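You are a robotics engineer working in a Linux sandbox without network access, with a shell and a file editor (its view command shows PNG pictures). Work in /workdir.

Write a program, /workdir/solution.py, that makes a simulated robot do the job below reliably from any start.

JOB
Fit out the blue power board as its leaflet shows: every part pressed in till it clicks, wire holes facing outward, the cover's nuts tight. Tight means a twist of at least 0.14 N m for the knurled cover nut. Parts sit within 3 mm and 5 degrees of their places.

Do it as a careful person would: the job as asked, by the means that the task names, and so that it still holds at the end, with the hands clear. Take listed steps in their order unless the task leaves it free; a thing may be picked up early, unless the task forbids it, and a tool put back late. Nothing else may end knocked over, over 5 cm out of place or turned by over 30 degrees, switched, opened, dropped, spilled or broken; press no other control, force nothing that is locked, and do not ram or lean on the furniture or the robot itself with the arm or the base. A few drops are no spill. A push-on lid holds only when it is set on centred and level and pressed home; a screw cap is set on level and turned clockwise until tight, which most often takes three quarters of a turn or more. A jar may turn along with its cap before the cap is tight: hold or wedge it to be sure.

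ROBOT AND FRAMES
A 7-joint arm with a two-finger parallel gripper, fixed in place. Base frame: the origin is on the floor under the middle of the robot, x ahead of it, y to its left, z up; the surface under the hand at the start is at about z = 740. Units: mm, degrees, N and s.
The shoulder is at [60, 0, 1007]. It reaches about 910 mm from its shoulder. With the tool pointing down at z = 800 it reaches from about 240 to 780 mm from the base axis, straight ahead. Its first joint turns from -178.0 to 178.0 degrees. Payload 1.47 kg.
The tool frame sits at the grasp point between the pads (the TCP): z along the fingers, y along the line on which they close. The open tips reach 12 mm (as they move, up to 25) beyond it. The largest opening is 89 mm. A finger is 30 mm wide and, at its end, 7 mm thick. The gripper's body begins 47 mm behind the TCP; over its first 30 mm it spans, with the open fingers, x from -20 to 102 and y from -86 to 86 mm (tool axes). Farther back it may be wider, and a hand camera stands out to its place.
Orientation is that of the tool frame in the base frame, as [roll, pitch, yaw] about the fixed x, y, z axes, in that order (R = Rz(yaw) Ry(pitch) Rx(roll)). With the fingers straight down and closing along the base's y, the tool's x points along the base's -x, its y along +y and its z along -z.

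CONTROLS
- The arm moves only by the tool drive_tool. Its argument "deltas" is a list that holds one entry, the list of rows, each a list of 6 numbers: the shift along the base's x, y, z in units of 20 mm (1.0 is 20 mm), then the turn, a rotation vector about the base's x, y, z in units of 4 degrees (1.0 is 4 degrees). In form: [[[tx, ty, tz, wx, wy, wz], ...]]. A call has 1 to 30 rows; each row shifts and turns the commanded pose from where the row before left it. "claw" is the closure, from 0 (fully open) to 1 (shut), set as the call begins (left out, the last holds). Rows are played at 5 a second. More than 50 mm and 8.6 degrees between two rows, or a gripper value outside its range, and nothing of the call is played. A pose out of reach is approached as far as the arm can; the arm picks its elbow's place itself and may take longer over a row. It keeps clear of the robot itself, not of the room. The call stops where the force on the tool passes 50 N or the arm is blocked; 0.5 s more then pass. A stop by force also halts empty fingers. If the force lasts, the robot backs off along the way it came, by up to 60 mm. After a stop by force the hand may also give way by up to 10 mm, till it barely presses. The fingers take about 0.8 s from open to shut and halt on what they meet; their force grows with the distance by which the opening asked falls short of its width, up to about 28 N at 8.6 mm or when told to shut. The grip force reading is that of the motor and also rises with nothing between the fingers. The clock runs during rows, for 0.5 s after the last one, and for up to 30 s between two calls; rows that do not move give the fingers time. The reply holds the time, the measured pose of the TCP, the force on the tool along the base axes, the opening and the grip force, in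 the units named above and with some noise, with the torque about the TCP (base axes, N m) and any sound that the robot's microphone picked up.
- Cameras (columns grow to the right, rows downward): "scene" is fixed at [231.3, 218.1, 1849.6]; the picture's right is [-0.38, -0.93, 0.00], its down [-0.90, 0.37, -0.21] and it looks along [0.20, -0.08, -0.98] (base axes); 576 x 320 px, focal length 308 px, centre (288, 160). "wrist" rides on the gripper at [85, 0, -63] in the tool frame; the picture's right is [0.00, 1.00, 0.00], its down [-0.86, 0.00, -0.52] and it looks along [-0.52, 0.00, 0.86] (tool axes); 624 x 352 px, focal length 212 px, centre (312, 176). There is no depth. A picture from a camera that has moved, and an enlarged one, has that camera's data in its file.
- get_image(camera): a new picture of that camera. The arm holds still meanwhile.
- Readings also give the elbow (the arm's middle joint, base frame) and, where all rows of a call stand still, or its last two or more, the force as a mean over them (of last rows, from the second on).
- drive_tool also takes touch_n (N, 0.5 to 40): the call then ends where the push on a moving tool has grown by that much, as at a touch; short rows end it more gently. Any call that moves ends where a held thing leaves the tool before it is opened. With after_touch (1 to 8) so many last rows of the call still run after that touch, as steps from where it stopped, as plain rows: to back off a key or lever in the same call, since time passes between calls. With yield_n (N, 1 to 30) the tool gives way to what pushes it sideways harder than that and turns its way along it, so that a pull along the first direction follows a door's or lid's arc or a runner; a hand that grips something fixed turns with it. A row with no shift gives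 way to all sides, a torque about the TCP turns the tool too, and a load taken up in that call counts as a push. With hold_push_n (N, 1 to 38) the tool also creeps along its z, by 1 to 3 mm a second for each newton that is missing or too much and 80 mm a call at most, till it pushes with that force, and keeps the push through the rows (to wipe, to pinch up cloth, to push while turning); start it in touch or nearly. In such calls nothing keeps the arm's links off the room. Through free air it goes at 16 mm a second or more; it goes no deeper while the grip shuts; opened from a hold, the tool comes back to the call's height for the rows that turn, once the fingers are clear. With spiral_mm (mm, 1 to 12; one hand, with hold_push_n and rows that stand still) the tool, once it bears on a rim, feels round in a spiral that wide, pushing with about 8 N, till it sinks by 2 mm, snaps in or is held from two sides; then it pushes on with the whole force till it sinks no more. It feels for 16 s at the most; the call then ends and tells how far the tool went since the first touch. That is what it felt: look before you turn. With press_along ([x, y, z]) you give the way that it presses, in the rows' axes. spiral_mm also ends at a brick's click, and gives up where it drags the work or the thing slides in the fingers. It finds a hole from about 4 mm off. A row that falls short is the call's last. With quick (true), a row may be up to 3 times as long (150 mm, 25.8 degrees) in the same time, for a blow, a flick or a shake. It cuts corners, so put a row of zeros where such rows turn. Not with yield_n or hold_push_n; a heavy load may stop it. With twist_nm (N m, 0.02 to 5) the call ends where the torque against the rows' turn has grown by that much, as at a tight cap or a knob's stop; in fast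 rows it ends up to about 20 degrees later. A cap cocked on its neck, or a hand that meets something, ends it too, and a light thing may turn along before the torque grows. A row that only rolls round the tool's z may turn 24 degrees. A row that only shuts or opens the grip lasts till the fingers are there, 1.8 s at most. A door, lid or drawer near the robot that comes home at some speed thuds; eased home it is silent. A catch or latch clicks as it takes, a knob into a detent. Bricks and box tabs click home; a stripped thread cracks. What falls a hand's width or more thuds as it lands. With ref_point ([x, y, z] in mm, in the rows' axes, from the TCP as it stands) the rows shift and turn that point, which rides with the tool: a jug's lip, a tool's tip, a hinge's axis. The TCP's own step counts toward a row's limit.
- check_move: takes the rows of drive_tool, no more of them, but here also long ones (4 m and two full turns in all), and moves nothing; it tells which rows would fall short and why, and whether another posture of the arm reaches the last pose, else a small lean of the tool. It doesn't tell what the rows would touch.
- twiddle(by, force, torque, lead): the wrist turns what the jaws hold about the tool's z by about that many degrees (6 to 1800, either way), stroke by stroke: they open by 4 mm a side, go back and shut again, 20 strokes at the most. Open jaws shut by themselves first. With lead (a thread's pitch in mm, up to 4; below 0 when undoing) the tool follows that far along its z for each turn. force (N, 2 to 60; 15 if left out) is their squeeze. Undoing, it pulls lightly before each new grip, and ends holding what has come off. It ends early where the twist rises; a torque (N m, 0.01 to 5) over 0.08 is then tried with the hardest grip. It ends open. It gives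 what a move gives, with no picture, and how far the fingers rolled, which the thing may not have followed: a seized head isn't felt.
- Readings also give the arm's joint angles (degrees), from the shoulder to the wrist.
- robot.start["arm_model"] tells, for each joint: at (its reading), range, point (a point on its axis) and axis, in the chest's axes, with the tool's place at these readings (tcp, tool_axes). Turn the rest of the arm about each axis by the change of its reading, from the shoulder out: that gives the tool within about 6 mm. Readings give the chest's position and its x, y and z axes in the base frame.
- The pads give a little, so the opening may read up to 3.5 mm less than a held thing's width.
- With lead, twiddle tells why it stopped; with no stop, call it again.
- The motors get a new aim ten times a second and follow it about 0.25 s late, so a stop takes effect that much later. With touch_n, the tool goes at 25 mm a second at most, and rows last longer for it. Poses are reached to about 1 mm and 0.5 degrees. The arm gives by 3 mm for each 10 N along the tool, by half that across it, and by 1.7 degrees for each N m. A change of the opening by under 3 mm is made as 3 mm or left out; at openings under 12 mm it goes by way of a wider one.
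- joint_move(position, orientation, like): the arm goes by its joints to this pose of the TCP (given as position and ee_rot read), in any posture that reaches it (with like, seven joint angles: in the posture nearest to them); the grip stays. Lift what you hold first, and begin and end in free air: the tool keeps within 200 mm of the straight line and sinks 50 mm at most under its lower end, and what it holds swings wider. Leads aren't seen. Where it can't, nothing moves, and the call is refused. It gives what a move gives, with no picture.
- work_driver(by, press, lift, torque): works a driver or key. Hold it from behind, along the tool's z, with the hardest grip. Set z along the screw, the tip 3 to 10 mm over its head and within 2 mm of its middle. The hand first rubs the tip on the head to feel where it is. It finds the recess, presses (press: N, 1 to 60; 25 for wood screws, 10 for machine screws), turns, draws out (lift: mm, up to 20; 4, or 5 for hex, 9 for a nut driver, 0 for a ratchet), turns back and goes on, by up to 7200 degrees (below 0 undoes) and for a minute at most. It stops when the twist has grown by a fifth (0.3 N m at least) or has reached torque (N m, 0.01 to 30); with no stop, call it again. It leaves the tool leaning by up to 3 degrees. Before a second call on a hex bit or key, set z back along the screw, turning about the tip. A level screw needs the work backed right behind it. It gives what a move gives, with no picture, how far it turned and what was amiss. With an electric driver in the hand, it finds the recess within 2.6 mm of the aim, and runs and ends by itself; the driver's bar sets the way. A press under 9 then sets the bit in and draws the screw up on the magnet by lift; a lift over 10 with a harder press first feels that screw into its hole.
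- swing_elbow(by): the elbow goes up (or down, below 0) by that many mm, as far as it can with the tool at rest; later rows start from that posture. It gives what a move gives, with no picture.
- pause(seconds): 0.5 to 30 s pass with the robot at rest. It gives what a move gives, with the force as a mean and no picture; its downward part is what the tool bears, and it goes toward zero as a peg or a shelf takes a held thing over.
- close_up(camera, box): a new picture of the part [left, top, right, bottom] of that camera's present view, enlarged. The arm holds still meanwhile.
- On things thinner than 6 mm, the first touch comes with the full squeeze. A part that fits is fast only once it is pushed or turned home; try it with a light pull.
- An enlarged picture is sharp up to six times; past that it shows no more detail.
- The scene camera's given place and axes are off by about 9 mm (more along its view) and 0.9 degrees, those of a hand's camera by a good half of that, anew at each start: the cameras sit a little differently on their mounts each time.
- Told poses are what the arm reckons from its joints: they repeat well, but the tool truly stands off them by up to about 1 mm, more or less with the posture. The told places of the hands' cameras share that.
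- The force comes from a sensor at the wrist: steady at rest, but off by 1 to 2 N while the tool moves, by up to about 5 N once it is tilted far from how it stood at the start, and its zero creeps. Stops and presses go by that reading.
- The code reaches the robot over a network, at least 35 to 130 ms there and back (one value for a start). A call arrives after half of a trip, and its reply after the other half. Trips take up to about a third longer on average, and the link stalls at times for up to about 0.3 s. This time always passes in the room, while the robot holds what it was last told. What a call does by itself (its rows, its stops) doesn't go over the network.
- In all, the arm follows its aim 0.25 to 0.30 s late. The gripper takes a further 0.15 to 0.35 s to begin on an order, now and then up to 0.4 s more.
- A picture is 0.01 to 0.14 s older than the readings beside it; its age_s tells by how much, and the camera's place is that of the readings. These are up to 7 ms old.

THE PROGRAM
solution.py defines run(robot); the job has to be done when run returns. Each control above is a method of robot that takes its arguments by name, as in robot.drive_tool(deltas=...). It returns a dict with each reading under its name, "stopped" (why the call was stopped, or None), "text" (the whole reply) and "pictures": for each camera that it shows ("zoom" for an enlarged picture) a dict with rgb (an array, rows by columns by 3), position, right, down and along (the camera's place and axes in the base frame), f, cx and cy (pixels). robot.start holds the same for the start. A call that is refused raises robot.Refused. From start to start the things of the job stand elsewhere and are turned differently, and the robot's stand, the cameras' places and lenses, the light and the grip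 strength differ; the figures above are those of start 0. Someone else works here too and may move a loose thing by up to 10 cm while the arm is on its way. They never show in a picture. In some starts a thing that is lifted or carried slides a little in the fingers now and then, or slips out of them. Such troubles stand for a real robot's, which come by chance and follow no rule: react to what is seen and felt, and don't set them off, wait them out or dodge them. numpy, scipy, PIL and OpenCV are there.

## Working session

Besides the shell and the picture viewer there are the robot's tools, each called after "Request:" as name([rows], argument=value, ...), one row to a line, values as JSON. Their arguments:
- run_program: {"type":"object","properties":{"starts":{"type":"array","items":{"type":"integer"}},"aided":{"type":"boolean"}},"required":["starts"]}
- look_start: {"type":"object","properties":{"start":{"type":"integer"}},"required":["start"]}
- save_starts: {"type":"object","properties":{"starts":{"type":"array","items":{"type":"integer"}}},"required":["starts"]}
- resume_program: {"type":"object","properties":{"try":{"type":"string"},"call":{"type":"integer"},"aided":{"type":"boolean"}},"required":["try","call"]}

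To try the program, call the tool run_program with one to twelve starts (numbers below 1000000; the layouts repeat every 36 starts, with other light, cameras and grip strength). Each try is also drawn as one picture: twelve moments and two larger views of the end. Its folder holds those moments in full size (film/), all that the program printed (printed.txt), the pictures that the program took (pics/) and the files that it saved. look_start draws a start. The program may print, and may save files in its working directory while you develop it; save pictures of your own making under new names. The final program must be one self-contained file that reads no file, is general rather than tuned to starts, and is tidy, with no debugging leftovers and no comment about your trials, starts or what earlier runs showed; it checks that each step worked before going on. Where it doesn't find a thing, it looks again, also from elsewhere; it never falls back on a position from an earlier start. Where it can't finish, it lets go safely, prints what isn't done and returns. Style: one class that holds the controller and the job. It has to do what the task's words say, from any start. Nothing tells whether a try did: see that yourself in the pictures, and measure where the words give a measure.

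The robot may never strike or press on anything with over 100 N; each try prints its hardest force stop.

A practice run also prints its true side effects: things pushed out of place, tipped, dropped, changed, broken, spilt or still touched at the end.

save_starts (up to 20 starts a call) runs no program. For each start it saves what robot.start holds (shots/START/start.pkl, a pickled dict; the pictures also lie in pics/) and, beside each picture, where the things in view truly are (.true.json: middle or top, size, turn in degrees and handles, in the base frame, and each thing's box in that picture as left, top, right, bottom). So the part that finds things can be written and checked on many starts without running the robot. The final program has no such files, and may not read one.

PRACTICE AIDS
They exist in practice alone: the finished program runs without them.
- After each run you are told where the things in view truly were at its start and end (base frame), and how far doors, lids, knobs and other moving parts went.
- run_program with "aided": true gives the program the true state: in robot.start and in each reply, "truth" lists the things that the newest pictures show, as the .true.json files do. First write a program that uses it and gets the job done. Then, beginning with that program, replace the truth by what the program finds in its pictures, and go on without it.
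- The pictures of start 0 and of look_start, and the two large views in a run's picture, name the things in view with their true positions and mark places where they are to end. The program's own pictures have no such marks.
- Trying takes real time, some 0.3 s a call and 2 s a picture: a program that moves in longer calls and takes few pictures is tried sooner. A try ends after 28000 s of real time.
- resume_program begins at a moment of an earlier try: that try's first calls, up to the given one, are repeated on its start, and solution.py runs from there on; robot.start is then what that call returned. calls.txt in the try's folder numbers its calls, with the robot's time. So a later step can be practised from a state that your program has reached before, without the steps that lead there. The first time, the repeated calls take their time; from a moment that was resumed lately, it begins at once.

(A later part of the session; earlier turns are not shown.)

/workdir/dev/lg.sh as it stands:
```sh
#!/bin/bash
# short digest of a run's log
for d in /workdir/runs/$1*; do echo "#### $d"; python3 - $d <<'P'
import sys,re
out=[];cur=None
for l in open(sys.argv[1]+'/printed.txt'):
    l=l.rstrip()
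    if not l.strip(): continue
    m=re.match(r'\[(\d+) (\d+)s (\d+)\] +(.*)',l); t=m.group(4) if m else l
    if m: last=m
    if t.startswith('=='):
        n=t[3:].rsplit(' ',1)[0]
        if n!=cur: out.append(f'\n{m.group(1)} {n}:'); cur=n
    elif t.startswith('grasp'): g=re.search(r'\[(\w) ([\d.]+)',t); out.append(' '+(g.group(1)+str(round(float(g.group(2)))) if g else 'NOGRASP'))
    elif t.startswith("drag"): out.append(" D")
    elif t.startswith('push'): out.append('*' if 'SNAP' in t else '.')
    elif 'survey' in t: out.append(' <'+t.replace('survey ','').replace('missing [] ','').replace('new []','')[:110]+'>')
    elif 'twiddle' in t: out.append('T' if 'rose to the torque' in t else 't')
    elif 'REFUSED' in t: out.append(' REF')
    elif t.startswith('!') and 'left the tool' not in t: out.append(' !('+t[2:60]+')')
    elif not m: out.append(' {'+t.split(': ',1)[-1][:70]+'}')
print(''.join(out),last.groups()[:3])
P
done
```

Request:
run_program(starts=[96,73,79,88])

```text
start 96: the program ran to its end; ended at 4046 s after 2241 calls; force stops 0; side effects: none; picture: runs/027_start96/film.png
truly, at the start (base frame, mm): blue power board middle [612.0, 123.0, 765.0], turned -92.0 degrees; clear fuse cover middle [723.0, 138.0, 747.0], turned -90.0 degrees; black relay middle [608.0, 458.0, 758.0], turned 91.0 degrees; grey relay middle [785.0, 452.0, 754.0], turned -136.0 degrees; yellow relay middle [641.0, 304.0, 760.0], turned -84.0 degrees; teal relay middle [452.0, 70.0, 754.0], turned -160.0 degrees; purple blade fuse middle [801.0, -217.0, 742.0], turned -84.0 degrees; orange blade fuse middle [750.0, 33.0, 742.0], turned 156.0 degrees; brown blade fuse middle [711.0, -236.0, 742.0], turned -125.0 degrees; red blade fuse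 middle [421.0, 108.0, 742.0], turned -83.0 degrees; blue blade fuse middle [748.0, -157.0, 746.0], turned -10.0 degrees; yellow blade fuse middle [417.0, -74.0, 742.0], turned -178.0 degrees; finned converter module middle [393.0, 303.0, 754.0], turned -160.0 degrees; round alarm buzzer middle [423.0, 241.0, 751.0], turned 153.0 degrees; six pole terminal middle [389.0, -169.0, 747.0], turned 174.0 degrees; two pole terminal middle [502.0, 3.0, 747.0], turned -140.0 degrees
truly, at the end (base frame, mm): blue power board middle [612.0, 123.0, 765.0], turned -92.0 degrees; clear fuse cover middle [612.0, 149.0, 769.0], turned -92.0 degrees; black relay middle [662.0, 220.0, 770.0], turned -92.0 degrees; grey relay middle [660.0, 174.0, 770.0], turned -92.0 degrees; yellow relay middle [659.0, 128.0, 770.0], turned -92.0 degrees; teal relay middle [658.0, 82.0, 770.0], turned -92.0 degrees; purple blade fuse middle [614.0, 209.0, 761.0], turned 88.0 degrees; orange blade fuse middle [614.0, 185.0, 761.0], turned -92.0 degrees; brown blade fuse middle [613.0, 161.0, 761.0], turned -92.0 degrees; red blade fuse middle [612.0, 137.0, 761.0], turned -92.0 degrees; blue blade fuse middle [612.0, 113.0, 761.0], turned -92.0 degrees; yellow blade fuse middle [611.0, 89.0, 761.0], turned -92.0 degrees; finned converter module middle [651.0, 28.0, 766.0], turned -92.0 degrees; round alarm buzzer middle [601.0, 24.0, 762.0], turned 90.0 degrees; six pole terminal middle [565.0, 215.0, 761.0], turned -92.0 degrees; two pole terminal middle [563.0, 170.0, 761.0], turned -92.0 degrees
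42]   let go [562.2 126.5 757.7] tilt 25.9
Not fitted: right nut, 3 pole terminal, 5 pole terminal

start 73: the program ran to its end; ended at 3360 s after 2073 calls; force stops 0; side effects: none; picture: runs/027_start73/film.png
truly, at the start (base frame, mm): blue power board middle [560.0, -6.0, 765.0], turned -93.0 degrees; clear fuse cover middle [673.0, -12.0, 747.0], turned -90.0 degrees; black relay middle [438.0, 292.0, 754.0], turned 172.0 degrees; grey relay middle [418.0, 87.0, 754.0], turned -159.0 degrees; yellow relay middle [654.0, 399.0, 754.0], turned -87.0 degrees; teal relay middle [626.0, 269.0, 764.0], turned 157.0 degrees; purple blade fuse middle [720.0, -180.0, 742.0], turned 140.0 degrees; orange blade fuse middle [747.0, -276.0, 742.0], turned -131.0 degrees; brown blade fuse middle [627.0, -239.0, 748.0], turned -143.0 degrees; red blade fuse middle [318.0, -198.0, 742.0], turned 162.0 degrees; blue blade fuse middle [430.0, -194.0, 742.0], turned 15.0 degrees; yellow blade fuse middle [553.0, -278.0, 748.0], turned -169.0 degrees; finned converter module middle [719.0, 230.0, 754.0], turned -177.0 degrees; round alarm buzzer middle [724.0, -129.0, 751.0], turned -110.0 degrees; six pole terminal middle [300.0, -120.0, 747.0], turned 81.0 degrees; two pole terminal middle [410.0, -358.0, 747.0], turned -165.0 degrees
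truly, at the end (base frame, mm): blue power board middle [559.0, -7.0, 765.0], turned -93.0 degrees; clear fuse cover middle [560.0, 19.0, 769.0], turned -93.0 degrees; black relay middle [611.0, 89.0, 770.0], turned -93.0 degrees; grey relay middle [609.0, 42.0, 770.0], turned -93.0 degrees; yellow relay middle [607.0, -4.0, 770.0], turned -93.0 degrees; teal relay middle [604.0, -49.0, 770.0], turned -93.0 degrees; purple blade fuse middle [564.0, 79.0, 761.0], turned 87.0 degrees; orange blade fuse middle [563.0, 55.0, 761.0], turned -93.0 degrees; brown blade fuse middle [561.0, 31.0, 761.0], turned 87.0 degrees; red blade fuse middle [560.0, 7.0, 761.0], turned -93.0 degrees; blue blade fuse middle [559.0, -17.0, 761.0], turned -93.0 degrees; yellow blade fuse middle [558.0, -41.0, 761.0], turned -93.0 degrees; finned converter module middle [597.0, -103.0, 766.0], turned -93.0 degrees; round alarm buzzer middle [546.0, -106.0, 762.0], turned -94.0 degrees; six pole terminal middle [514.0, 86.0, 761.0], turned -93.0 degrees; two pole terminal middle [512.0, 41.0, 761.0], turned -93.0 degrees
 [0.6 -0.5 0.6]
[2070 3356s 4567]   let go [503.7 -94.8 757.5] tilt 23.51
The board is fitted out.

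start 79: the program ran to its end; ended at 3027 s after 1790 calls; force stops 0; side effects: none; picture: runs/027_start79/film.png
truly, at the start (base frame, mm): blue power board middle [540.0, -1.0, 765.0], turned -91.0 degrees; clear fuse cover middle [653.0, 10.0, 747.0], turned -89.0 degrees; black relay middle [728.0, 155.0, 754.0], turned 69.0 degrees; grey relay middle [531.0, 205.0, 761.0], turned -20.0 degrees; yellow relay middle [711.0, 64.0, 754.0], turned 83.0 degrees; teal relay middle [421.0, 187.0, 754.0], turned -24.0 degrees; purple blade fuse middle [353.0, -51.0, 742.0], turned 125.0 degrees; orange blade fuse middle [665.0, -364.0, 742.0], turned 30.0 degrees; brown blade fuse middle [437.0, -1.0, 742.0], turned 20.0 degrees; red blade fuse middle [601.0, -330.0, 748.0], turned -87.0 degrees; blue blade fuse middle [452.0, -359.0, 742.0], turned -40.0 degrees; yellow blade fuse middle [677.0, -142.0, 742.0], turned -47.0 degrees; finned converter module middle [745.0, 340.0, 754.0], turned 85.0 degrees; round alarm buzzer middle [727.0, -43.0, 751.0], turned 84.0 degrees; six pole terminal middle [614.0, -176.0, 753.0], turned -23.0 degrees; two pole terminal middle [344.0, -305.0, 747.0], turned -62.0 degrees
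truly, at the end (base frame, mm): blue power board middle [541.0, -1.0, 765.0], turned -91.0 degrees; clear fuse cover middle [542.0, 25.0, 769.0], turned -91.0 degrees; black relay middle [591.0, 96.0, 770.0], turned -91.0 degrees; grey relay middle [589.0, 50.0, 771.0], turned -91.0 degrees; yellow relay middle [589.0, 4.0, 770.0], turned -91.0 degrees; teal relay middle [588.0, -42.0, 770.0], turned -91.0 degrees; purple blade fuse middle [543.0, 85.0, 761.0], turned 89.0 degrees; orange blade fuse middle [543.0, 61.0, 761.0], turned -91.0 degrees; brown blade fuse middle [542.0, 37.0, 761.0], turned -91.0 degrees; red blade fuse middle [542.0, 13.0, 761.0], turned -91.0 degrees; blue blade fuse middle [541.0, -11.0, 761.0], turned -91.0 degrees; yellow blade fuse middle [541.0, -35.0, 761.0], turned -91.0 degrees; finned converter module middle [581.0, -96.0, 766.0], turned -91.0 degrees; round alarm buzzer middle [531.0, -101.0, 762.0], turned -93.0 degrees; six pole terminal middle [493.0, 90.0, 761.0], turned -91.0 degrees; two pole terminal middle [492.0, 45.0, 761.0], turned -91.0 degrees
 [-2.8 0.9 1.4]
[1787 3023s 4189]   let go [488.9 -89.8 757.6] tilt 23.51
The board is fitted out.

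start 88: the program ran to its end; ended at 2905 s after 1888 calls; force stops 0; side effects: none; picture: runs/027_start88/film.png
truly, at the start (base frame, mm): blue power board middle [548.0, 88.0, 765.0], turned -90.0 degrees; clear fuse cover middle [720.0, 107.0, 747.0], turned 87.0 degrees; black relay middle [604.0, 340.0, 760.0], turned -23.0 degrees; grey relay middle [354.0, 248.0, 754.0], turned 87.0 degrees; yellow relay middle [390.0, 178.0, 754.0], turned 120.0 degrees; teal relay middle [676.0, 287.0, 760.0], turned 0.0 degrees; purple blade fuse middle [665.0, -7.0, 742.0], turned -86.0 degrees; orange blade fuse middle [649.0, 142.0, 742.0], turned -163.0 degrees; brown blade fuse middle [566.0, -252.0, 742.0], turned 23.0 degrees; red blade fuse middle [356.0, -213.0, 742.0], turned -100.0 degrees; blue blade fuse middle [377.0, -283.0, 742.0], turned -131.0 degrees; yellow blade fuse middle [434.0, -56.0, 742.0], turned -77.0 degrees; finned converter module middle [603.0, 440.0, 754.0], turned -143.0 degrees; round alarm buzzer middle [455.0, 447.0, 751.0], turned 123.0 degrees; six pole terminal middle [408.0, 35.0, 747.0], turned 79.0 degrees; two pole terminal middle [406.0, 118.0, 747.0], turned -88.0 degrees
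truly, at the end (base frame, mm): blue power board middle [547.0, 87.0, 765.0], turned -90.0 degrees; clear fuse cover middle [547.0, 113.0, 769.0], turned 90.0 degrees; black relay middle [594.0, 185.0, 770.0], turned -89.0 degrees; yellow relay middle [594.0, 93.0, 770.0], turned -91.0 degrees; teal relay middle [594.0, 47.0, 771.0], turned -90.0 degrees; purple blade fuse middle [547.0, 173.0, 761.0], turned 90.0 degrees; orange blade fuse middle [547.0, 149.0, 761.0], turned -90.0 degrees; brown blade fuse middle [547.0, 125.0, 761.0], turned -90.0 degrees; red blade fuse middle [547.0, 101.0, 761.0], turned -90.0 degrees; blue blade fuse middle [547.0, 77.0, 761.0], turned -90.0 degrees; yellow blade fuse middle [547.0, 53.0, 761.0], turned -90.0 degrees; finned converter module middle [589.0, -7.0, 766.0], turned -90.0 degrees; round alarm buzzer middle [539.0, -13.0, 762.0], turned 88.0 degrees; six pole terminal middle [497.0, 177.0, 761.0], turned -90.0 degrees; two pole terminal middle [497.0, 132.0, 761.0], turned -90.0 degrees; four pole terminal middle [497.0, 89.0, 761.0], turned -90.0 degrees
.3 [-0.9 0.2 1.3]
[1885 2901s 4174]   let go [496.7 -2.7 757.1] tilt 22.3
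The board is fitted out.
```

```bash
cd /workdir; bash dev/lg.sh 027 | cut -c1-420
```

```text
#### /workdir/runs/027_start73
 <x001 >
69 purple fuse: L11 F7*
162 orange fuse: L12 F10.*
292 brown fuse: L11 F10. F2.*
454 red fuse: L11 F10.*
585 blue fuse: L12 F10.*
704 yellow fuse: NOGRASP D F10*
777 cover: F1.
826 left nut: F2..ttTT {it isn't tight on the cover}TT
939 right nut: F2.ttTT
1012 black relay: F4*
1060 grey relay: S8 F1*
1150 yellow relay: L10 F4.*
1257 teal relay: F1....... {it doesn't go in} F1*
1466 buzzer: S5 F2 S9 F2*
1622 module: F1*
1670 6 pole terminal: L10 F6*
1756 2 pole terminal: L10 F4*
1848 4 pole terminal: F3*
1902 3 pole terminal: L10 F6*
1988 5 pole terminal: L10 F6* {The board is fitted out.} ('2070', '3356', '4567')
#### /workdir/runs/027_start79
 <x001 >
69 purple fuse: F6*
114 orange fuse: L12 F8.*
228 brown fuse: L11 F9.*
338 red fuse: L11 F9.*
465 blue fuse: L11 F9.*
589 yellow fuse: F10*
640 cover: F1.
684 left nut: F2.ttTT
749 right nut: F2.ttTT
814 black relay: F4 REF.*
883 grey relay: {it isn't where it was seen} REF <x086 new [[grey relay [558 -420 755]]]> {it isn't where it was seen} <x088 missing [grey relay] > <x089 new [[grey relay [525 208 763]] [module [746 344 746]]]> S6 F1*
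1116 yellow relay: F3 REF*
1160 teal relay: F3*
1204 buzzer: S5 F2...*
1336 module: F3*
1386 6 pole terminal: L10 F6*
1477 2 pole terminal: L10 F4*
1566 4 pole terminal: L10 F6*
1652 3 pole terminal: F6*
1704 5 pole terminal: L10 F6* {The board is fitted out.} ('1787', '3023', '4189')
#### /workdir/runs/027_start88
 <x001 >
74 purple fuse: F8*
124 orange fuse: L11 F9.*
244 brown fuse: L49 D L35 D L11 F9.*
403 red fuse: F9.*
477 blue fuse: F10.*
558 yellow fuse: F8*
608 cover: F1.
656 left nut: {it isn't where it was seen} <x059 new [[left nut [741 -54 740]]]> F2.ttTT
782 right nut: F2.ttTT
851 black relay: F4.*
917 grey relay: F4 REF......*
1054 yellow relay: F4*
1102 teal relay: S8 F1*
1187 buzzer: S5 F2*
1277 module: F1....... {it doesn't go in} F1*
1483 6 pole terminal: L10 F6*
1574 2 pole terminal: F4*
1624 4 pole terminal: L12 F4*
1713 3 pole terminal: L11 F6*
1800 5 pole terminal: L10 F5* {The board is fitted out.} ('1885', '2901', '4174')
#### /workdir/runs/027_start96
 <x001 missing [black relay] >
76 purple fuse: L17 F6*
169 orange fuse: L11 F9.*
292 brown fuse: L12 F9.*
412 red fuse: L11 F9.*
539 blue fuse: L52 D L37 D L34 F9.*
704 yellow fuse: L11 F6*
793 cover: F1.
836 left nut: F2.ttTT
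905 right nut: NOGRASP {the jaws can't get at it} NOGRASP {the jaws can't get at it} NOGRASP {the jaws can't get at it} NOGRASP {the jaws can't get at it} NOGRASP {the jaws can't get at it} NOGRASP {the jaws can't get at it} NOGRASP {the jaws can't get at it} NOGRASP {the jaws can't get at it} NOGRASP {the jaws can't get at it} NOGRASP {the jaws can't get at it} NOGRASP {the jaws can't get at it} NOGRASP {the jaws ca
1281 black relay: <x112 new [[black relay [609 450 759]]]> L11 F4*
1419 grey relay: L10 F4*
1520 yellow relay: L10 F4.*
1622 teal relay: S8 F1*
1705 buzzer: {it isn't where it was seen} <x155 new [[buzzer [421 240 747]] [4 pole terminal [375 95 748]]]> S5 F2*
1842 module: F1.. {it hasn't clicked home} F2.*
2004 6 pole terminal: F6*
2051 2 pole terminal: L10 F4*
2147 4 pole terminal: L10 F6* {right nut, 3 pole terminal, 5 pole terminal} ('2238', '4042', '5242')
```

View /workdir/runs/027_start96/film.png

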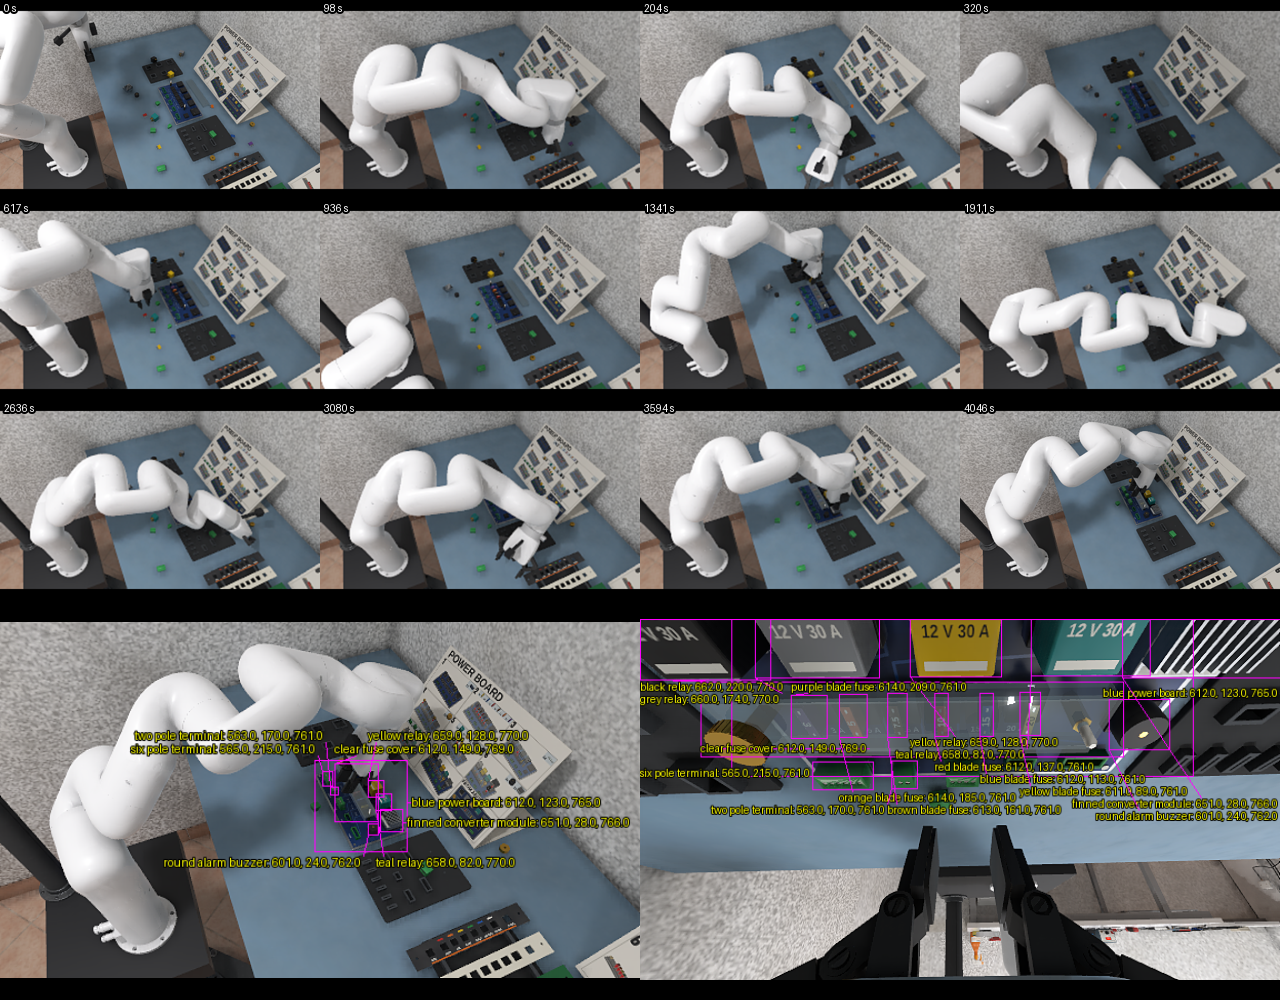

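```bash
cd /workdir; grep -n -A9 "== right nut 1$\|== right nut 2$\|== right nut 30" runs/027_start96/printed.txt | cut -c1-220; grep -n "nut" runs/027_start96/printed.txt | head -5 | cut -c1-250; ls runs/027_start96/s09*
```

```text
231:[905 1465s 1994] == right nut 1
232-[921 1485s 2010] x082 insp right nut [866.2 -137.1 746.5] up [-0 -0.01 1] low 0.27 sc 183.4 0.8 0.93 lead 41.01 shade [0.23 -0.83 0.48]
233-[921 1485s 2010]   level 0
234-[921 1485s 2011] grasp right nut None
235-right nut: the jaws can't get at it
236:[922 1508s 2042] == right nut 2
237-[933 1520s 2053] x083 insp right nut [866.2 -137.5 746] up [0.01 0 1] low -0.22 sc 183.16 0.78 0.93 lead 43.81 shade [0.23 -0.83 0.55]
238-[933 1520s 2053]   level 0
239-[933 1520s 2054] grasp right nut None
240-right nut: the jaws can't get at it
241-[934 1544s 2086] == right nut 3
242-[944 1557s 2097] x084 insp right nut [865.9 -137.1 746.9] up [-0.01 -0 1] low 0.64 sc 197.67 0.8 0.93 lead 45.92 shade [0.23 -0.83 0.47]
243-[944 1557s 2097]   level 0
244-[944 1557s 2098] grasp right nut None
245-right nut: the jaws can't get at it
--
376:[1269 2636s 3492] == right nut 30
377-[1280 2648s 3508] x111 insp right nut [865.9 -137.2 746.8] up [-0.01 0 1] low 0.56 sc 185.18 0.8 0.93 lead 44.16 shade [0.23 -0.83 0.55]
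378-[1280 2648s 3508]   level 0
379-[1280 2648s 3509] grasp right nut None
380-right nut: the jaws can't get at it
381-[1281 2674s 3552] == black relay 1
382-[1325 2712s 3641] x112 survey missing [] new [[black relay [609 450 759]]]
383-[1334 2752s 3676]   near relay tray [0.5 -0.3 0] [0 0 0.2]
384-[1334 2752s 3678] x113 insp black relay [606.8 457.3 758] up [0.98 -0.11 -0.19] low -0.6 sc 142.74 0.52 0.58 lead 11.41 shade [-0.01 0 -1.14]
385-[1334 2752s 3678]   level 6.6
211:[836 1203s 1585] == left nut 1
213:[846 1214s 1596] x075 insp left nut [606.2 -209.8 746.7] up [-0.01 -0 1] low 0.45 sc 99.86 0.83 0.68 lead 25.04 shade [0.22 -0.82 0.25]
215:[846 1214s 1610] grasp left nut [F 1.6 risk 1.6 tilt 0 w 22 32 jaws [-0 1 0]]
231:[905 1465s 1994] == right nut 1
232:[921 1485s 2010] x082 insp right nut [866.2 -137.1 746.5] up [-0 -0.01 1] low 0.27 sc 183.4 0.8 0.93 lead 41.01 shade [0.23 -0.83 0.48]
runs/027_start96/s0905.pkl
runs/027_start96/s0922.pkl
runs/027_start96/s0934.pkl
runs/027_start96/s0945.pkl
runs/027_start96/s0962.pkl
runs/027_start96/s0973.pkl
runs/027_start96/s0985.pkl
runs/027_start96/s0997.pkl
```

```bash
cd /workdir; sed -n '/== teal relay 1/,/== buzzer 1/p' runs/027_start73/printed.txt | cut -c1-200; echo; sed -n '/== module 1/,/== 6 pole terminal 1/p' runs/027_start88/printed.txt | cut -c1-200
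```

```text
[1257 2178s 3055] == teal relay 1
[1264 2186s 3064] fixture board [559.3 -5.2] -93.1 [0.9 4.2 0] [0 0 -0]
[1271 2198s 3072]   near relay tray NONE
[1279 2206s 3082] fixture relay tray [559 226.4] -87.9 [0.9 3.7 0] [0 0 0.1]
[1279 2206s 3084] x119 insp teal relay [626.3 268.6 764.3] up [-0 0.01 1] low 6.15 sc 346.68 0.65 0.86 lead 0.95 shade [-1.32 -0.01 -0.45]
[1279 2206s 3089] grasp teal relay [F 0.8 risk 0.7 tilt 1 w 28 38.1 jaws [1 0 0]]
[1283 2222s 3096] x120 last [0.6 -0.4 0] [-0 -0 -0.2] 0.59
[1286 2228s 3099]   touch False [-0.1 -0.1 0] [0 0.3 0.2] zero [1 -0.6 -0.6] 
[1288 2230s 3101]   shut 27.9 [-0.1 0.1 0.1]
[1291 2232s 3105] x121 held [-0.3 -0 0.3] [0.1 0.2 -0.1] 0.69
[1294 2238s 3110] x122 board [-1.1 -2.3 0.3] [0 0 -0.1] 0.53
[1296 2241s 3116] x123 held [-0.1 -0 0] [-0.2 0 0.2] 0.65
[1296 2241s 3116] x124 sharp [0.4 0 0.5] [0 0 0] 0.64
[1303 2250s 3134]   touch True [0.5 -0.4 13.9] [-0.2 0.2 0.3] zero [1.1 -0.6 -1] 
[1309 2257s 3154]   push 12.0:3 12.0:6 11.9:9 11.9:12(0.2,0.1) 11.9:16(0.4,0.1) no snap 11.9 [-0.2 0.3 3.4]
[1311 2258s 3159] x125 held [-0.1 -0 0.2] [-0.1 0.1 0.2] 0.7
[1318 2266s 3180]   touch True [0.2 -0.4 12.7] [-0.5 0 0.1] zero [1.3 -0.5 -0.5] 
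[1324 2274s 3198]   push 11.7:2 11.7:6 11.7:9 11.6:12 11.6:15(-0.1,0.2) no snap 11.7 [-0.3 0.2 1.5]
[1326 2274s 3201] x126 held [-0.1 -0 0.1] [-0.1 0.1 0.1] 0.69
[1333 2283s 3225]   touch True [-0.2 0.4 12.6] [0.2 -0 0.2] zero [0.6 -0.3 -0.7] 
[1339 2290s 3244]   push 11.6:2 11.5:6 11.4:9 11.4:12 11.4:14(0.6,-0.1) no snap 11.5 [0.4 -0.1 1.8]
[1341 2291s 3249] x127 held [-0.1 0 0] [-0.1 0 0.1] 0.7
[1348 2299s 3267]   touch True [-0.2 -0.2 13.4] [0.1 0.2 0.1] zero [0.8 -0.5 -0.9] 
[1354 2306s 3283]   push 11.8:3 11.7:5 11.7:9 11.7:12 11.7:15(0.7,0.1) no snap 11.7 [0.5 -0.4 2.7]
[1356 2307s 3286] x128 held [-0 0 0] [-0.1 0 0] 0.71
[1363 2315s 3310]   touch True [0.6 0.7 12.5] [-0.1 0.1 0.2] zero [0.9 -0.4 -0.7] 
[1369 2322s 3323]   push 11.4:2 11.3:6 11.3:9 11.2:11 11.2:15(0.4,-0.5) no snap 11.3 [-0.2 0 1.3]
[1371 2323s 3327] x129 held [-0 0 0] [-0 0 0] 0.72
[1376 2330s 3338]   touch True [0.4 -0.1 12.3] [-0.1 -0 0.3] zero [0.9 -0.4 -1.1] 
[1382 2337s 3350]   push 11.2:2 11.2:6 11.2:8 11.3:12 11.2:14(0.1,0.1) no snap 11.4 [-0 -0.1 2]
[1384 2338s 3354] x130 held [0 -0 0] [0 0 -0] 0.73
[1390 2346s 3368]   touch True [0.2 0.7 12.6] [-0.2 -0 0.3] zero [1.1 -0.5 -1] 
[1396 2354s 3384]   push 11.6:2 11.6:6 11.6:9 11.5:12(0.5,-0.2) 11.5:15(0.4,-0.2) no snap 11.5 [-0.1 0.2 1.7]
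[1398 2355s 3389] x131 held [0 0 -0.1] [-0.1 -0 0] 0.73
teal relay: it doesn't go in
[1402 2363s 3404] x132 held [-0.1 -0 0.1] [0 0 -0.1] 0.77
[1410 2374s 3419]   touch True [-0.1 -0.7 2] [0.1 0.1 0.3] zero [0.8 -0.2 -1] 
[1410 2374s 3419]   let go [371.9 -248.6 751.5] tilt 0.7
[1413 2378s 3424] == teal relay 2
[1420 2389s 3438] fixture board [557.6 -7.7] -93.2 [-1.7 -2.6 0] [0 0 -0.1]
[1429 2401s 3453] x133 insp teal relay [373.4 -248.6 757.5] up [0.02 -0.01 1] low -0.75 sc 361.65 0.7 0.8 lead 26.24 shade [-0.97 -0.01 -0.05]
[1429 2401s 3453]   level 0.75
[1429 2401s 3458] grasp teal relay [F 0.8 risk 0.7 tilt 1 w 28 38.1 jaws [0 1 0]]
[1434 2414s 3469] x134 last [-0.3 -0.4 0] [-0 0 -0.5] 0.77
[1437 2419s 3473]   touch False [0 -0.1 0.1] [-0.2 -0.1 -0.2] zero [1.2 -0.2 -0.4] 
[1439 2422s 3476]   shut 27.9 [-0.1 -0.1 -0]
[1442 2424s 3482] x135 held [-0.5 -0 1.1] [0.1 0.2 -0] 0.82
[1445 2432s 3495] x136 board [1.6 -1.5 0.3] [0 0 -0.1] 0.64
[1447 2434s 3503] x137 held [-0.2 -0 0] [0.1 0 -0] 0.77
[1447 2434s 3503] x138 sharp [0.3 0.3 0.3] [0 0 0] 0.49
[1454 2444s 3533]   touch True [-0 -0.2 10] [0 -0.2 -0.2] zero [1.2 0.2 -0.9] 
[1464 2456s 3581]   push 8.1:3 7.4:5 6.7:6 5.7:7 5.2:10 4.8:11 4.4:14(0.1,-0.1) 3.7:15(0.0,0.1) 0.3:12(-0.1,0.2) SNAP 0.3 [1.5 -1.4 2.2]
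[1464 2456s 3581]   let go [604.4 -51.5 762] tilt 0.45
[1466 2460s 3591] == buzzer 1

[1277 2064s 2962] == module 1
[1288 2078s 2974] x119 insp module [604.7 440.2 756.2] up [-0.01 0 1] low 2.01 sc 415.29 0.46 0.69 lead 43.54 shade [-0.06 0.03 -0.17]
[1288 2078s 2979] grasp module [F 1 risk 0.9 tilt 1 w 40 50.1 jaws [-0 -1 0]]
[1292 2090s 2986] x120 last [0.8 -0.1 0] [0 -0 -0.2] 0.46
[1298 2098s 2990]   touch False [-0.1 0.4 -0.7] [-0.3 -0.5 -0.3] zero [-0.1 2.6 2.6] 
[1300 2100s 2991]   shut 40 [-0.6 -0.6 0.8]
[1303 2102s 2997] x121 held [-0.6 -0 1.2] [-0 0.3 -0] 0.52
[1308 2111s 3005] x122 board [-0.8 -1.2 0.3] [0 0 -0.2] 0.65
[1310 2115s 3015] x123 held [-0.1 0 0.2] [-0 0.1 0] 0.53
[1310 2115s 3015] x124 sharp [-0 -0.3 0.4] [0 0 -0] 0.6
[1314 2124s 3031]   touch True [0.1 -0.5 9.7] [-1.5 -2 -0.5] zero [-0.3 2.1 1.9] 
[1320 2131s 3047]   push 8.4:2 7.9:5 7.8:8 7.8:11 7.8:14(-0.2,-0.4) no snap 7.8 [1.2 -1.7 2.6]
[1322 2132s 3053] x125 held [-0.1 -0 0.1] [0 0 -0.1] 0.53
[1329 2142s 3072]   touch True [0.1 0.9 9.3] [0.3 2.7 -0.2] zero [-0.4 2 2] 
[1335 2149s 3090]   push 8.1:2 7.4:5 7.4:8 7.3:11 7.3:14(-0.1,0.0) no snap 7.3 [0.5 2.5 2.7]
[1337 2150s 3097] x126 held [-0 -0 0] [-0 -0 -0.1] 0.53
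[1344 2160s 3115]   touch True [-0.1 -0 9.5] [0 -0.1 -0] zero [-0.4 2.3 1.9] 
[1350 2167s 3133]   push 7.7:3 7.6:6 7.6:9 7.6:12(0.5,-0.1) 7.6:15(0.5,-0.1) no snap 7.6 [-0.9 -0.2 3.2]
[1352 2168s 3141] x127 held [0.1 -0.2 -0.1] [-0.2 -0 -0.1] 0.54
[1359 2179s 3169]   touch True [-0.4 -0.2 9.5] [-0.1 -0 -0.1] zero [-0.4 2.2 2] 
[1365 2186s 3190]   push 7.9:3 7.6:5 7.6:8 7.6:12 7.5:15(1.2,-0.4) no snap 7.5 [1.8 -1.3 2.5]
[1367 2186s 3197] x128 held [0 -0 -0.1] [-0.1 -0.1 0.1] 0.53
[1374 2196s 3225]   touch True [-1.1 -0.6 9.2] [-2.7 -0.6 -0.1] zero [-0.4 2.1 2.2] 
[1381 2204s 3252]   push 8.1:3 8.1:6 7.8:7 7.8:11 7.7:13(-0.3,-0.1) 7.6:16(-0.3,-0.2) no snap 7.7 [-1.3 -1.4 1.4]
[1383 2206s 3259] x129 held [0 -0 -0.1] [-0.1 -0 0.1] 0.56
[1390 2215s 3282]   touch True [0.2 0.6 9.4] [0 -0.1 0.3] zero [-0.6 2.3 1.9] 
[1396 2222s 3301]   push 7.4:3 7.4:5 7.4:10 7.4:12(0.4,-0.4) 7.3:14(0.4,-0.4) no snap 7.6 [0.1 0.2 3.3]
[1398 2222s 3306] x130 held [0 -0 -0.1] [-0.1 -0 0.1] 0.55
[1405 2231s 3322]   touch True [0.5 0.1 9.6] [0.2 0.2 0] zero [-0.5 2.1 2] 
[1411 2238s 3337]   push 7.4:3 7.4:6 7.4:9 7.3:11 7.3:14(0.2,0.0) no snap 7.4 [0.1 -0.1 3]
[1413 2239s 3343] x131 held [0 -0 -0] [0 -0 0.1] 0.55
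module: it doesn't go in
[1417 2249s 3358] x132 held [-0.1 -0.1 0.1] [-0.1 0.2 -0] 0.55
[1425 2262s 3369]   touch True [-0.6 0.2 3.3] [-0.1 -0.1 0.1] zero [-0.4 2.3 1.9] 
[1425 2262s 3369]   let go [367.3 292.2 747.7] tilt 0.5
[1428 2266s 3371] == module 2
[1435 2274s 3380] fixture board [547.7 87.4] -90.3 [-1 -1.2 0] [0 0 -0.2]
[1444 2284s 3392] x133 insp module [367.3 291.6 757.7] up [-0 0.01 1] low 3.55 sc 458.54 0.51 0.69 lead 115.55 shade [-0.06 0.04 -0.14]
[1444 2284s 3402] grasp module [F 1.1 risk 0.9 tilt 0 w 40 50.2 jaws [0 1 -0]]
[1449 2304s 3418] x134 last [-0.2 0.1 0] [0 0 0.3] 0.47
[1455 2312s 3425]   touch False [-0 -0.4 -0.9] [-0.1 -0.1 0.2] zero [-0.6 2.5 2.4] 
[1457 2314s 3428]   shut 40 [-0.1 0 0.1]
[1460 2316s 3432] x135 held [0 0 2.6] [-0.3 0 0.1] 0.74
[1464 2323s 3442] x136 board [-0.2 -0.8 0.4] [0 0 0.1] 0.67
[1466 2325s 3451] x137 held [-0.1 -0 0.2] [-0.1 -0.1 0.2] 0.76
[1466 2325s 3451] x138 sharp [-0.1 0 0.2] [0 0 -0] 0.78
[1471 2334s 3475]   touch True [0 0.1 9.5] [-0.5 0.3 -0] zero [-0.3 2.5 1.9] 
[1481 2345s 3524]   push 7.7:2 6.7:4 6.1:6 5.8:7 5.2:10 4.7:11 4.0:14(-0.1,0.9) 3.6:16(-0.1,0.9) 0.6:13(-0.3,0.9) SNAP 0.5 [0.5 0.8 0.6]
[1481 2345s 3524]   let go [589.2 -6.6 758.4] tilt 0.41
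[1483 2348s 3529] == 6 pole terminal 1
```

```bash
cd /workdir/runs; python3 - <<'E'
import cv2,numpy as np
a=[cv2.imread(f) for f in ['027_start88/x119_insp.jpg','027_start88/x133_insp.jpg']]
b=np.hstack([cv2.imread('027_start88/'+f) for f in ['x121_held.jpg','x123_held.jpg','x135_held.jpg']])
cv2.imwrite('/tmp/v.png',np.vstack(a+[b]))
E
sed -n '/== yellow relay 1/,/== teal relay 1/p' 027_start73/printed.txt | cut -c1-200; sed -n '/== left nut 1/,/== right nut 1/p' 027_start73/printed.txt | cut -c1-220;  sed -n '/== grey relay 1/,/== yellow relay 1/p' 027_start88/printed.txt | cut -c1-200
```

```text
[1150 2029s 2884] == yellow relay 1
[1157 2037s 2896] fixture board [558.4 -9.4] -93.1 [-0.9 -3.7 0] [0 0 -0.2]
[1164 2048s 2909] x108 insp yellow relay [655.4 397.9 756] up [1 -0 -0.02] low 1.59 sc 351.74 0.62 0.87 lead 32.62 shade [0.17 -1.31 0.19]
[1164 2048s 2909]   level 0
[1164 2048s 2910] grasp yellow relay [L 9.6 risk 0.6 tilt 0 w 28 38.1 jaws [0 1 -0]]
[1169 2058s 2917] x109 last [0.1 0.1 0] [0 -0 -0.5] 0.72
[1175 2066s 2923]   touch False [0.4 0.4 -0.3] [-0.1 0.2 0] zero [1.2 -0.6 -0.9] 
[1177 2069s 2925]   shut 27.9 [-0.2 0.2 0.1]
[1180 2072s 2928] x110 held [-0.5 0 1.9] [0.1 -0 0.2] 0.8
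[1186 2082s 2939] x111 held [-0.1 -0 0.1] [0.1 -0 -0] 0.82
[1194 2093s 2947]   touch True [0.3 0 1.3] [-0.3 0.1 0.1] zero [1.2 -0.4 -1.2] 
[1194 2093s 2947]   let go [313.6 346.4 753.9] tilt 0.85
[1196 2096s 2949] == yellow relay 2
[1204 2106s 2958] x112 insp yellow relay [320.9 343.8 755.5] up [1 0.01 -0.01] low 1.09 sc 388.19 0.69 0.86 lead 5.54 shade [0.16 -1.33 0.38]
[1204 2106s 2958]   level -1.09
[1204 2106s 2959] grasp yellow relay [F 3.6 risk 1.7 tilt 67 w 28 38.3 jaws [0 -1 0]]
[1209 2117s 2965] x113 last [0.5 -0.9 0] [-0 -0 -0.2] 0.78
[1215 2124s 2970]   touch False [0 -0.8 0.2] [0.1 0 0.3] zero [1.6 -1.2 -1.5] 
[1217 2127s 2971]   shut 27.9 [-0 0 0.5]
[1220 2129s 2974] x114 held [0.3 -0.2 0.7] [-0.4 -0.2 0.1] 0.7
[1224 2137s 2982] x115 board [1.5 3.5 0.7] [0 0 0] 0.71
[1226 2140s 2988] x116 held [-0 -0 -0.2] [-0.2 0 -0.1] 0.74
[1226 2140s 2988] x117 sharp [-0.1 0.2 0] [0 0 -0] 0.62
[1233 2149s 3003]   touch True [0.3 0 14.3] [0.2 0 0.2] zero [1 -0.8 -1.4] 
[1239 2157s 3015]   push 12.6:3 12.6:6 12.6:9 12.6:13(0.2,0.0) 12.6:16(0.2,0.0) no snap 12.6 [0.8 -0.3 3.1]
[1241 2157s 3018] x118 held [0 0 -0.1] [-0.1 -0 -0.1] 0.79
[1246 2164s 3030]   touch True [0.3 -0.6 11] [-0.2 0.2 -0.5] zero [1.3 -0.7 -1.2] 
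[1255 2175s 3052]   push 9.9:2 8.7:5 7.8:5 6.9:8 6.4:10 6.4:12 5.6:15(-0.3,-0.2) 2.4:12(-0.3,-0.1) SNAP 2.3 [2.7 0.4 1.7]
[1255 2175s 3052]   let go [607 -4.4 764.1] tilt 23.8
[1257 2178s 3055] == teal relay 1
[826 1198s 1617] == left nut 1
[835 1208s 1626] x075 insp left nut [728.8 -80.4 747.5] up [0.01 0.01 1] low 1.18 sc 168.94 0.76 0.91 lead 39.2 shade [0.24 -0.82 0.26]
[835 1208s 1626]   level 0
[835 1208s 1641] grasp left nut [F 1.6 risk 1.6 tilt 1 w 21.9 31.9 jaws [0.9 -0.4 0]]
[840 1232s 1652] x076 last [0.3 -1.3 0] [0 0 0] 0.79
[846 1240s 1657]   touch False [-0.4 0.6 0.2] [0.1 -0.1 0.2] zero [1.3 0.1 -0.4] 
[848 1242s 1659]   shut 20.4 [0 -0.1 0.2]
[851 1244s 1662] x077 held [-0 0 -0.2] [0 -0.1 0] 0.77
[854 1249s 1668] x078 board [1.3 -2.2 0.5] [0 0 0] 0.57
[856 1252s 1673] x079 held [0 0 0] [0 -0 0] 0.79
[856 1252s 1673] x080 sharp [0.1 0.4 0.6] [0 0 -0] 0.41
[863 1261s 1686]   touch True [-0 -0.3 15.5] [-0.1 -0.3 0.2] zero [1.6 0.1 -0.6] 
[867 1266s 1699]   push 13.7:3 13.7:7 13.7:9 no snap 13.7 [-0.7 -0.4 3.1]
[869 1267s 1702] x081 held [0 0 -0.1] [-0 -0.1 0] 0.81
[873 1272s 1713]   touch True [0.5 -0.4 14.5] [-0.3 0.1 0.3] zero [1.3 -0.2 -0.6] 
[881 1282s 1737]   push 12.4:0 10.1:0 8.8:0 6.5:0 5.3:2 5.2:5 5.2:8 no snap 5.2 [2.1 1.6 0.1]
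[881 1282s 1737]   let go [566.2 106 782.9] tilt 0.4
[888 1288s 1857]   ! twiddle [] None [566 106.1 803.9] 1210 [0.05 0.25 0]
[894 1358s 2028]   ! twiddle [] None [564.8 105.4 802.9] 1016 [0.03 0.19 0]
[900 1445s 2061]   ! twiddle [] the twist at the wrist rose to the torque asked for [567.7 104.1 807.3] 21 [0.06 0.24 -0.01]
[906 1474s 2091]   ! twiddle [] the twist at the wrist rose to the torque asked for [566.8 104.3 807.3] 21 [0.07 0.27 -0.01]
[908 1496s 2093] x082 seated [-0.1 0.1 5.2] [-1.8 -2.1 -0]
left nut: it isn't tight on the cover
[908 1496s 2093] == left nut 2
[918 1508s 2106] fixture board [559.2 -6.1] -93.1 [-1.2 -0.1 0] [0 0 0.2]
[925 1516s 2113]   near board [0.1 0.5 0] [0 0 0.1]
[925 1516s 2114] x083 insp left nut [565.6 107 784.5] up [0 -0.02 1] low 38.21 sc 153.03 0.83 0.87 lead 36.41 shade [0.23 -0.83 0.39]
[931 1526s 2136]   ! twiddle [] the twist at the wrist rose to the torque asked for [566.3 105.8 806.6] 8 [0.07 0.23 0.01]
[937 1542s 2160]   ! twiddle [] the twist at the wrist rose to the torque asked for [565.6 105.7 806.2] 11 [0.07 0.28 -0.01]
[939 1555s 2161] x084 seated [0.3 -0 1.2] [0.3 2 -0]
[939 1555s 2161] == right nut 1
[917 1570s 2185] == grey relay 1
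[924 1579s 2195] x081 insp grey relay [354.2 248 754.7] up [1 -0.01 -0.01] low 0.46 sc 353.19 0.66 0.84 lead 23.08 shade [-0.04 0.01 -0.07]
[924 1579s 2195]   level -0.46
[924 1579s 2198] grasp grey relay [F 3.9 risk 1.5 tilt 60 w 28 38.3 jaws [-0 -1 0]]
[929 1590s 2204] x082 last [-0 -1.2 0] [-0 0 0.3] 0.79
[935 1598s 2209]   touch False [-0.5 0.5 -0.4] [0.1 0.1 0] zero [0.7 0.3 1.1] 
[937 1600s 2210]   shut 27.9 [0.2 0.1 0.2]
[940 1602s 2213] x083 held [-0.4 -0 1.1] [-0 -0 -0.1] 0.71
[942 1604s 2215] REFUSED joint_move it found no way there; nothing moved
[947 1628s 2233] x084 board [-1 -1 0.6] [0 0 -0.2] 0.69
[949 1631s 2238] x085 held [-1 0 3.9] [0 0 0] 0.62
[949 1631s 2239] x086 sharp [0 0 0.2] [0 0 -0] 0.74
[956 1640s 2261]   touch True [-1 0.2 13.1] [-0.2 -0.2 -0.1] zero [0.7 0.8 1] 
[962 1647s 2281]   push 11.1:2 11.1:6 11.0:8 11.0:12 11.1:13(0.7,-0.3) no snap 11.1 [-0.2 0.4 3.2]
[964 1648s 2286] x087 held [-0.1 0 0] [-0 0.1 0] 0.62
[970 1655s 2302]   touch True [0.4 0 12.2] [-0.1 0.2 0.3] zero [0.7 0.7 1] 
[976 1662s 2318]   push 11.1:2 11.1:6 11.2:9 11.1:12(0.0,-0.2) 11.0:14(0.2,-0.5) no snap 11.1 [0.1 0.2 3.4]
[978 1663s 2321] x088 held [-0 0 0] [-0 0 0] 0.62
[982 1669s 2332]   touch True [0.1 -0.1 13] [0 -0 0.2] zero [0.5 0.9 0.9] 
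[988 1676s 2346]   push 11.0:3 10.9:6 10.9:9 10.8:13(0.6,-0.6) 10.9:14(0.4,-0.7) no snap 10.8 [0.1 1.1 4.7]
[990 1677s 2350] x089 held [-0 0 -0] [-0 0 0] 0.62
[997 1685s 2365]   touch True [0.4 0 12.9] [-0.1 -0.1 0.1] zero [0.7 0.9 1] 
[1003 1692s 2380]   push 10.9:2 10.9:6 10.9:9 10.9:11 10.9:13(0.3,-0.3) no snap 10.9 [-0.1 0.5 3.4]
[1005 1693s 2384] x090 held [0.1 -0 -0] [0 -0 -0.1] 0.63
[1012 1701s 2401]   touch True [0.2 -0.6 12.9] [0 0.1 -0.1] zero [0.6 0.8 1.2] 
[1018 1708s 2421]   push 11.0:2 11.1:6 11.0:9 11.0:13(0.5,0.0) 11.0:15(0.4,-0.2) no snap 11 [-0 0.3 3.3]
[1020 1709s 2425] x091 held [-0 0 -0] [-0 0 0.1] 0.64
[1027 1717s 2447]   touch True [0.2 0 12.3] [-0.1 -0.2 0.3] zero [0.7 1 1.3] 
[1033 1724s 2466]   push 11.2:2 11.2:6 11.2:9 11.2:12(0.4,-0.3) 11.2:15(0.3,-0.4) no snap 11.2 [-0.1 0.4 3.4]
[1035 1725s 2470] x092 held [-0 0 -0] [-0 0 0] 0.67
[1041 1733s 2487]   touch True [0.5 0.7 11.2] [-0.2 0.4 0.4] zero [0.8 1 1.3] 
[1052 1746s 2518]   push 10.2:3 7.9:2 7.2:4 5.9:6 5.5:8 5.1:10 4.5:12(-1.0,-0.2) 4.0:15(-0.9,-0.3) 3.3:17(-1.0,-0.5) 0.3:14(-0.7,-0.3) SNAP 0.3 [1.7 2.2 1.3]
[1052 1746s 2518]   let go [594.7 143.7 762.2] tilt 30.5
[1054 1749s 2522] == yellow relay 1
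```

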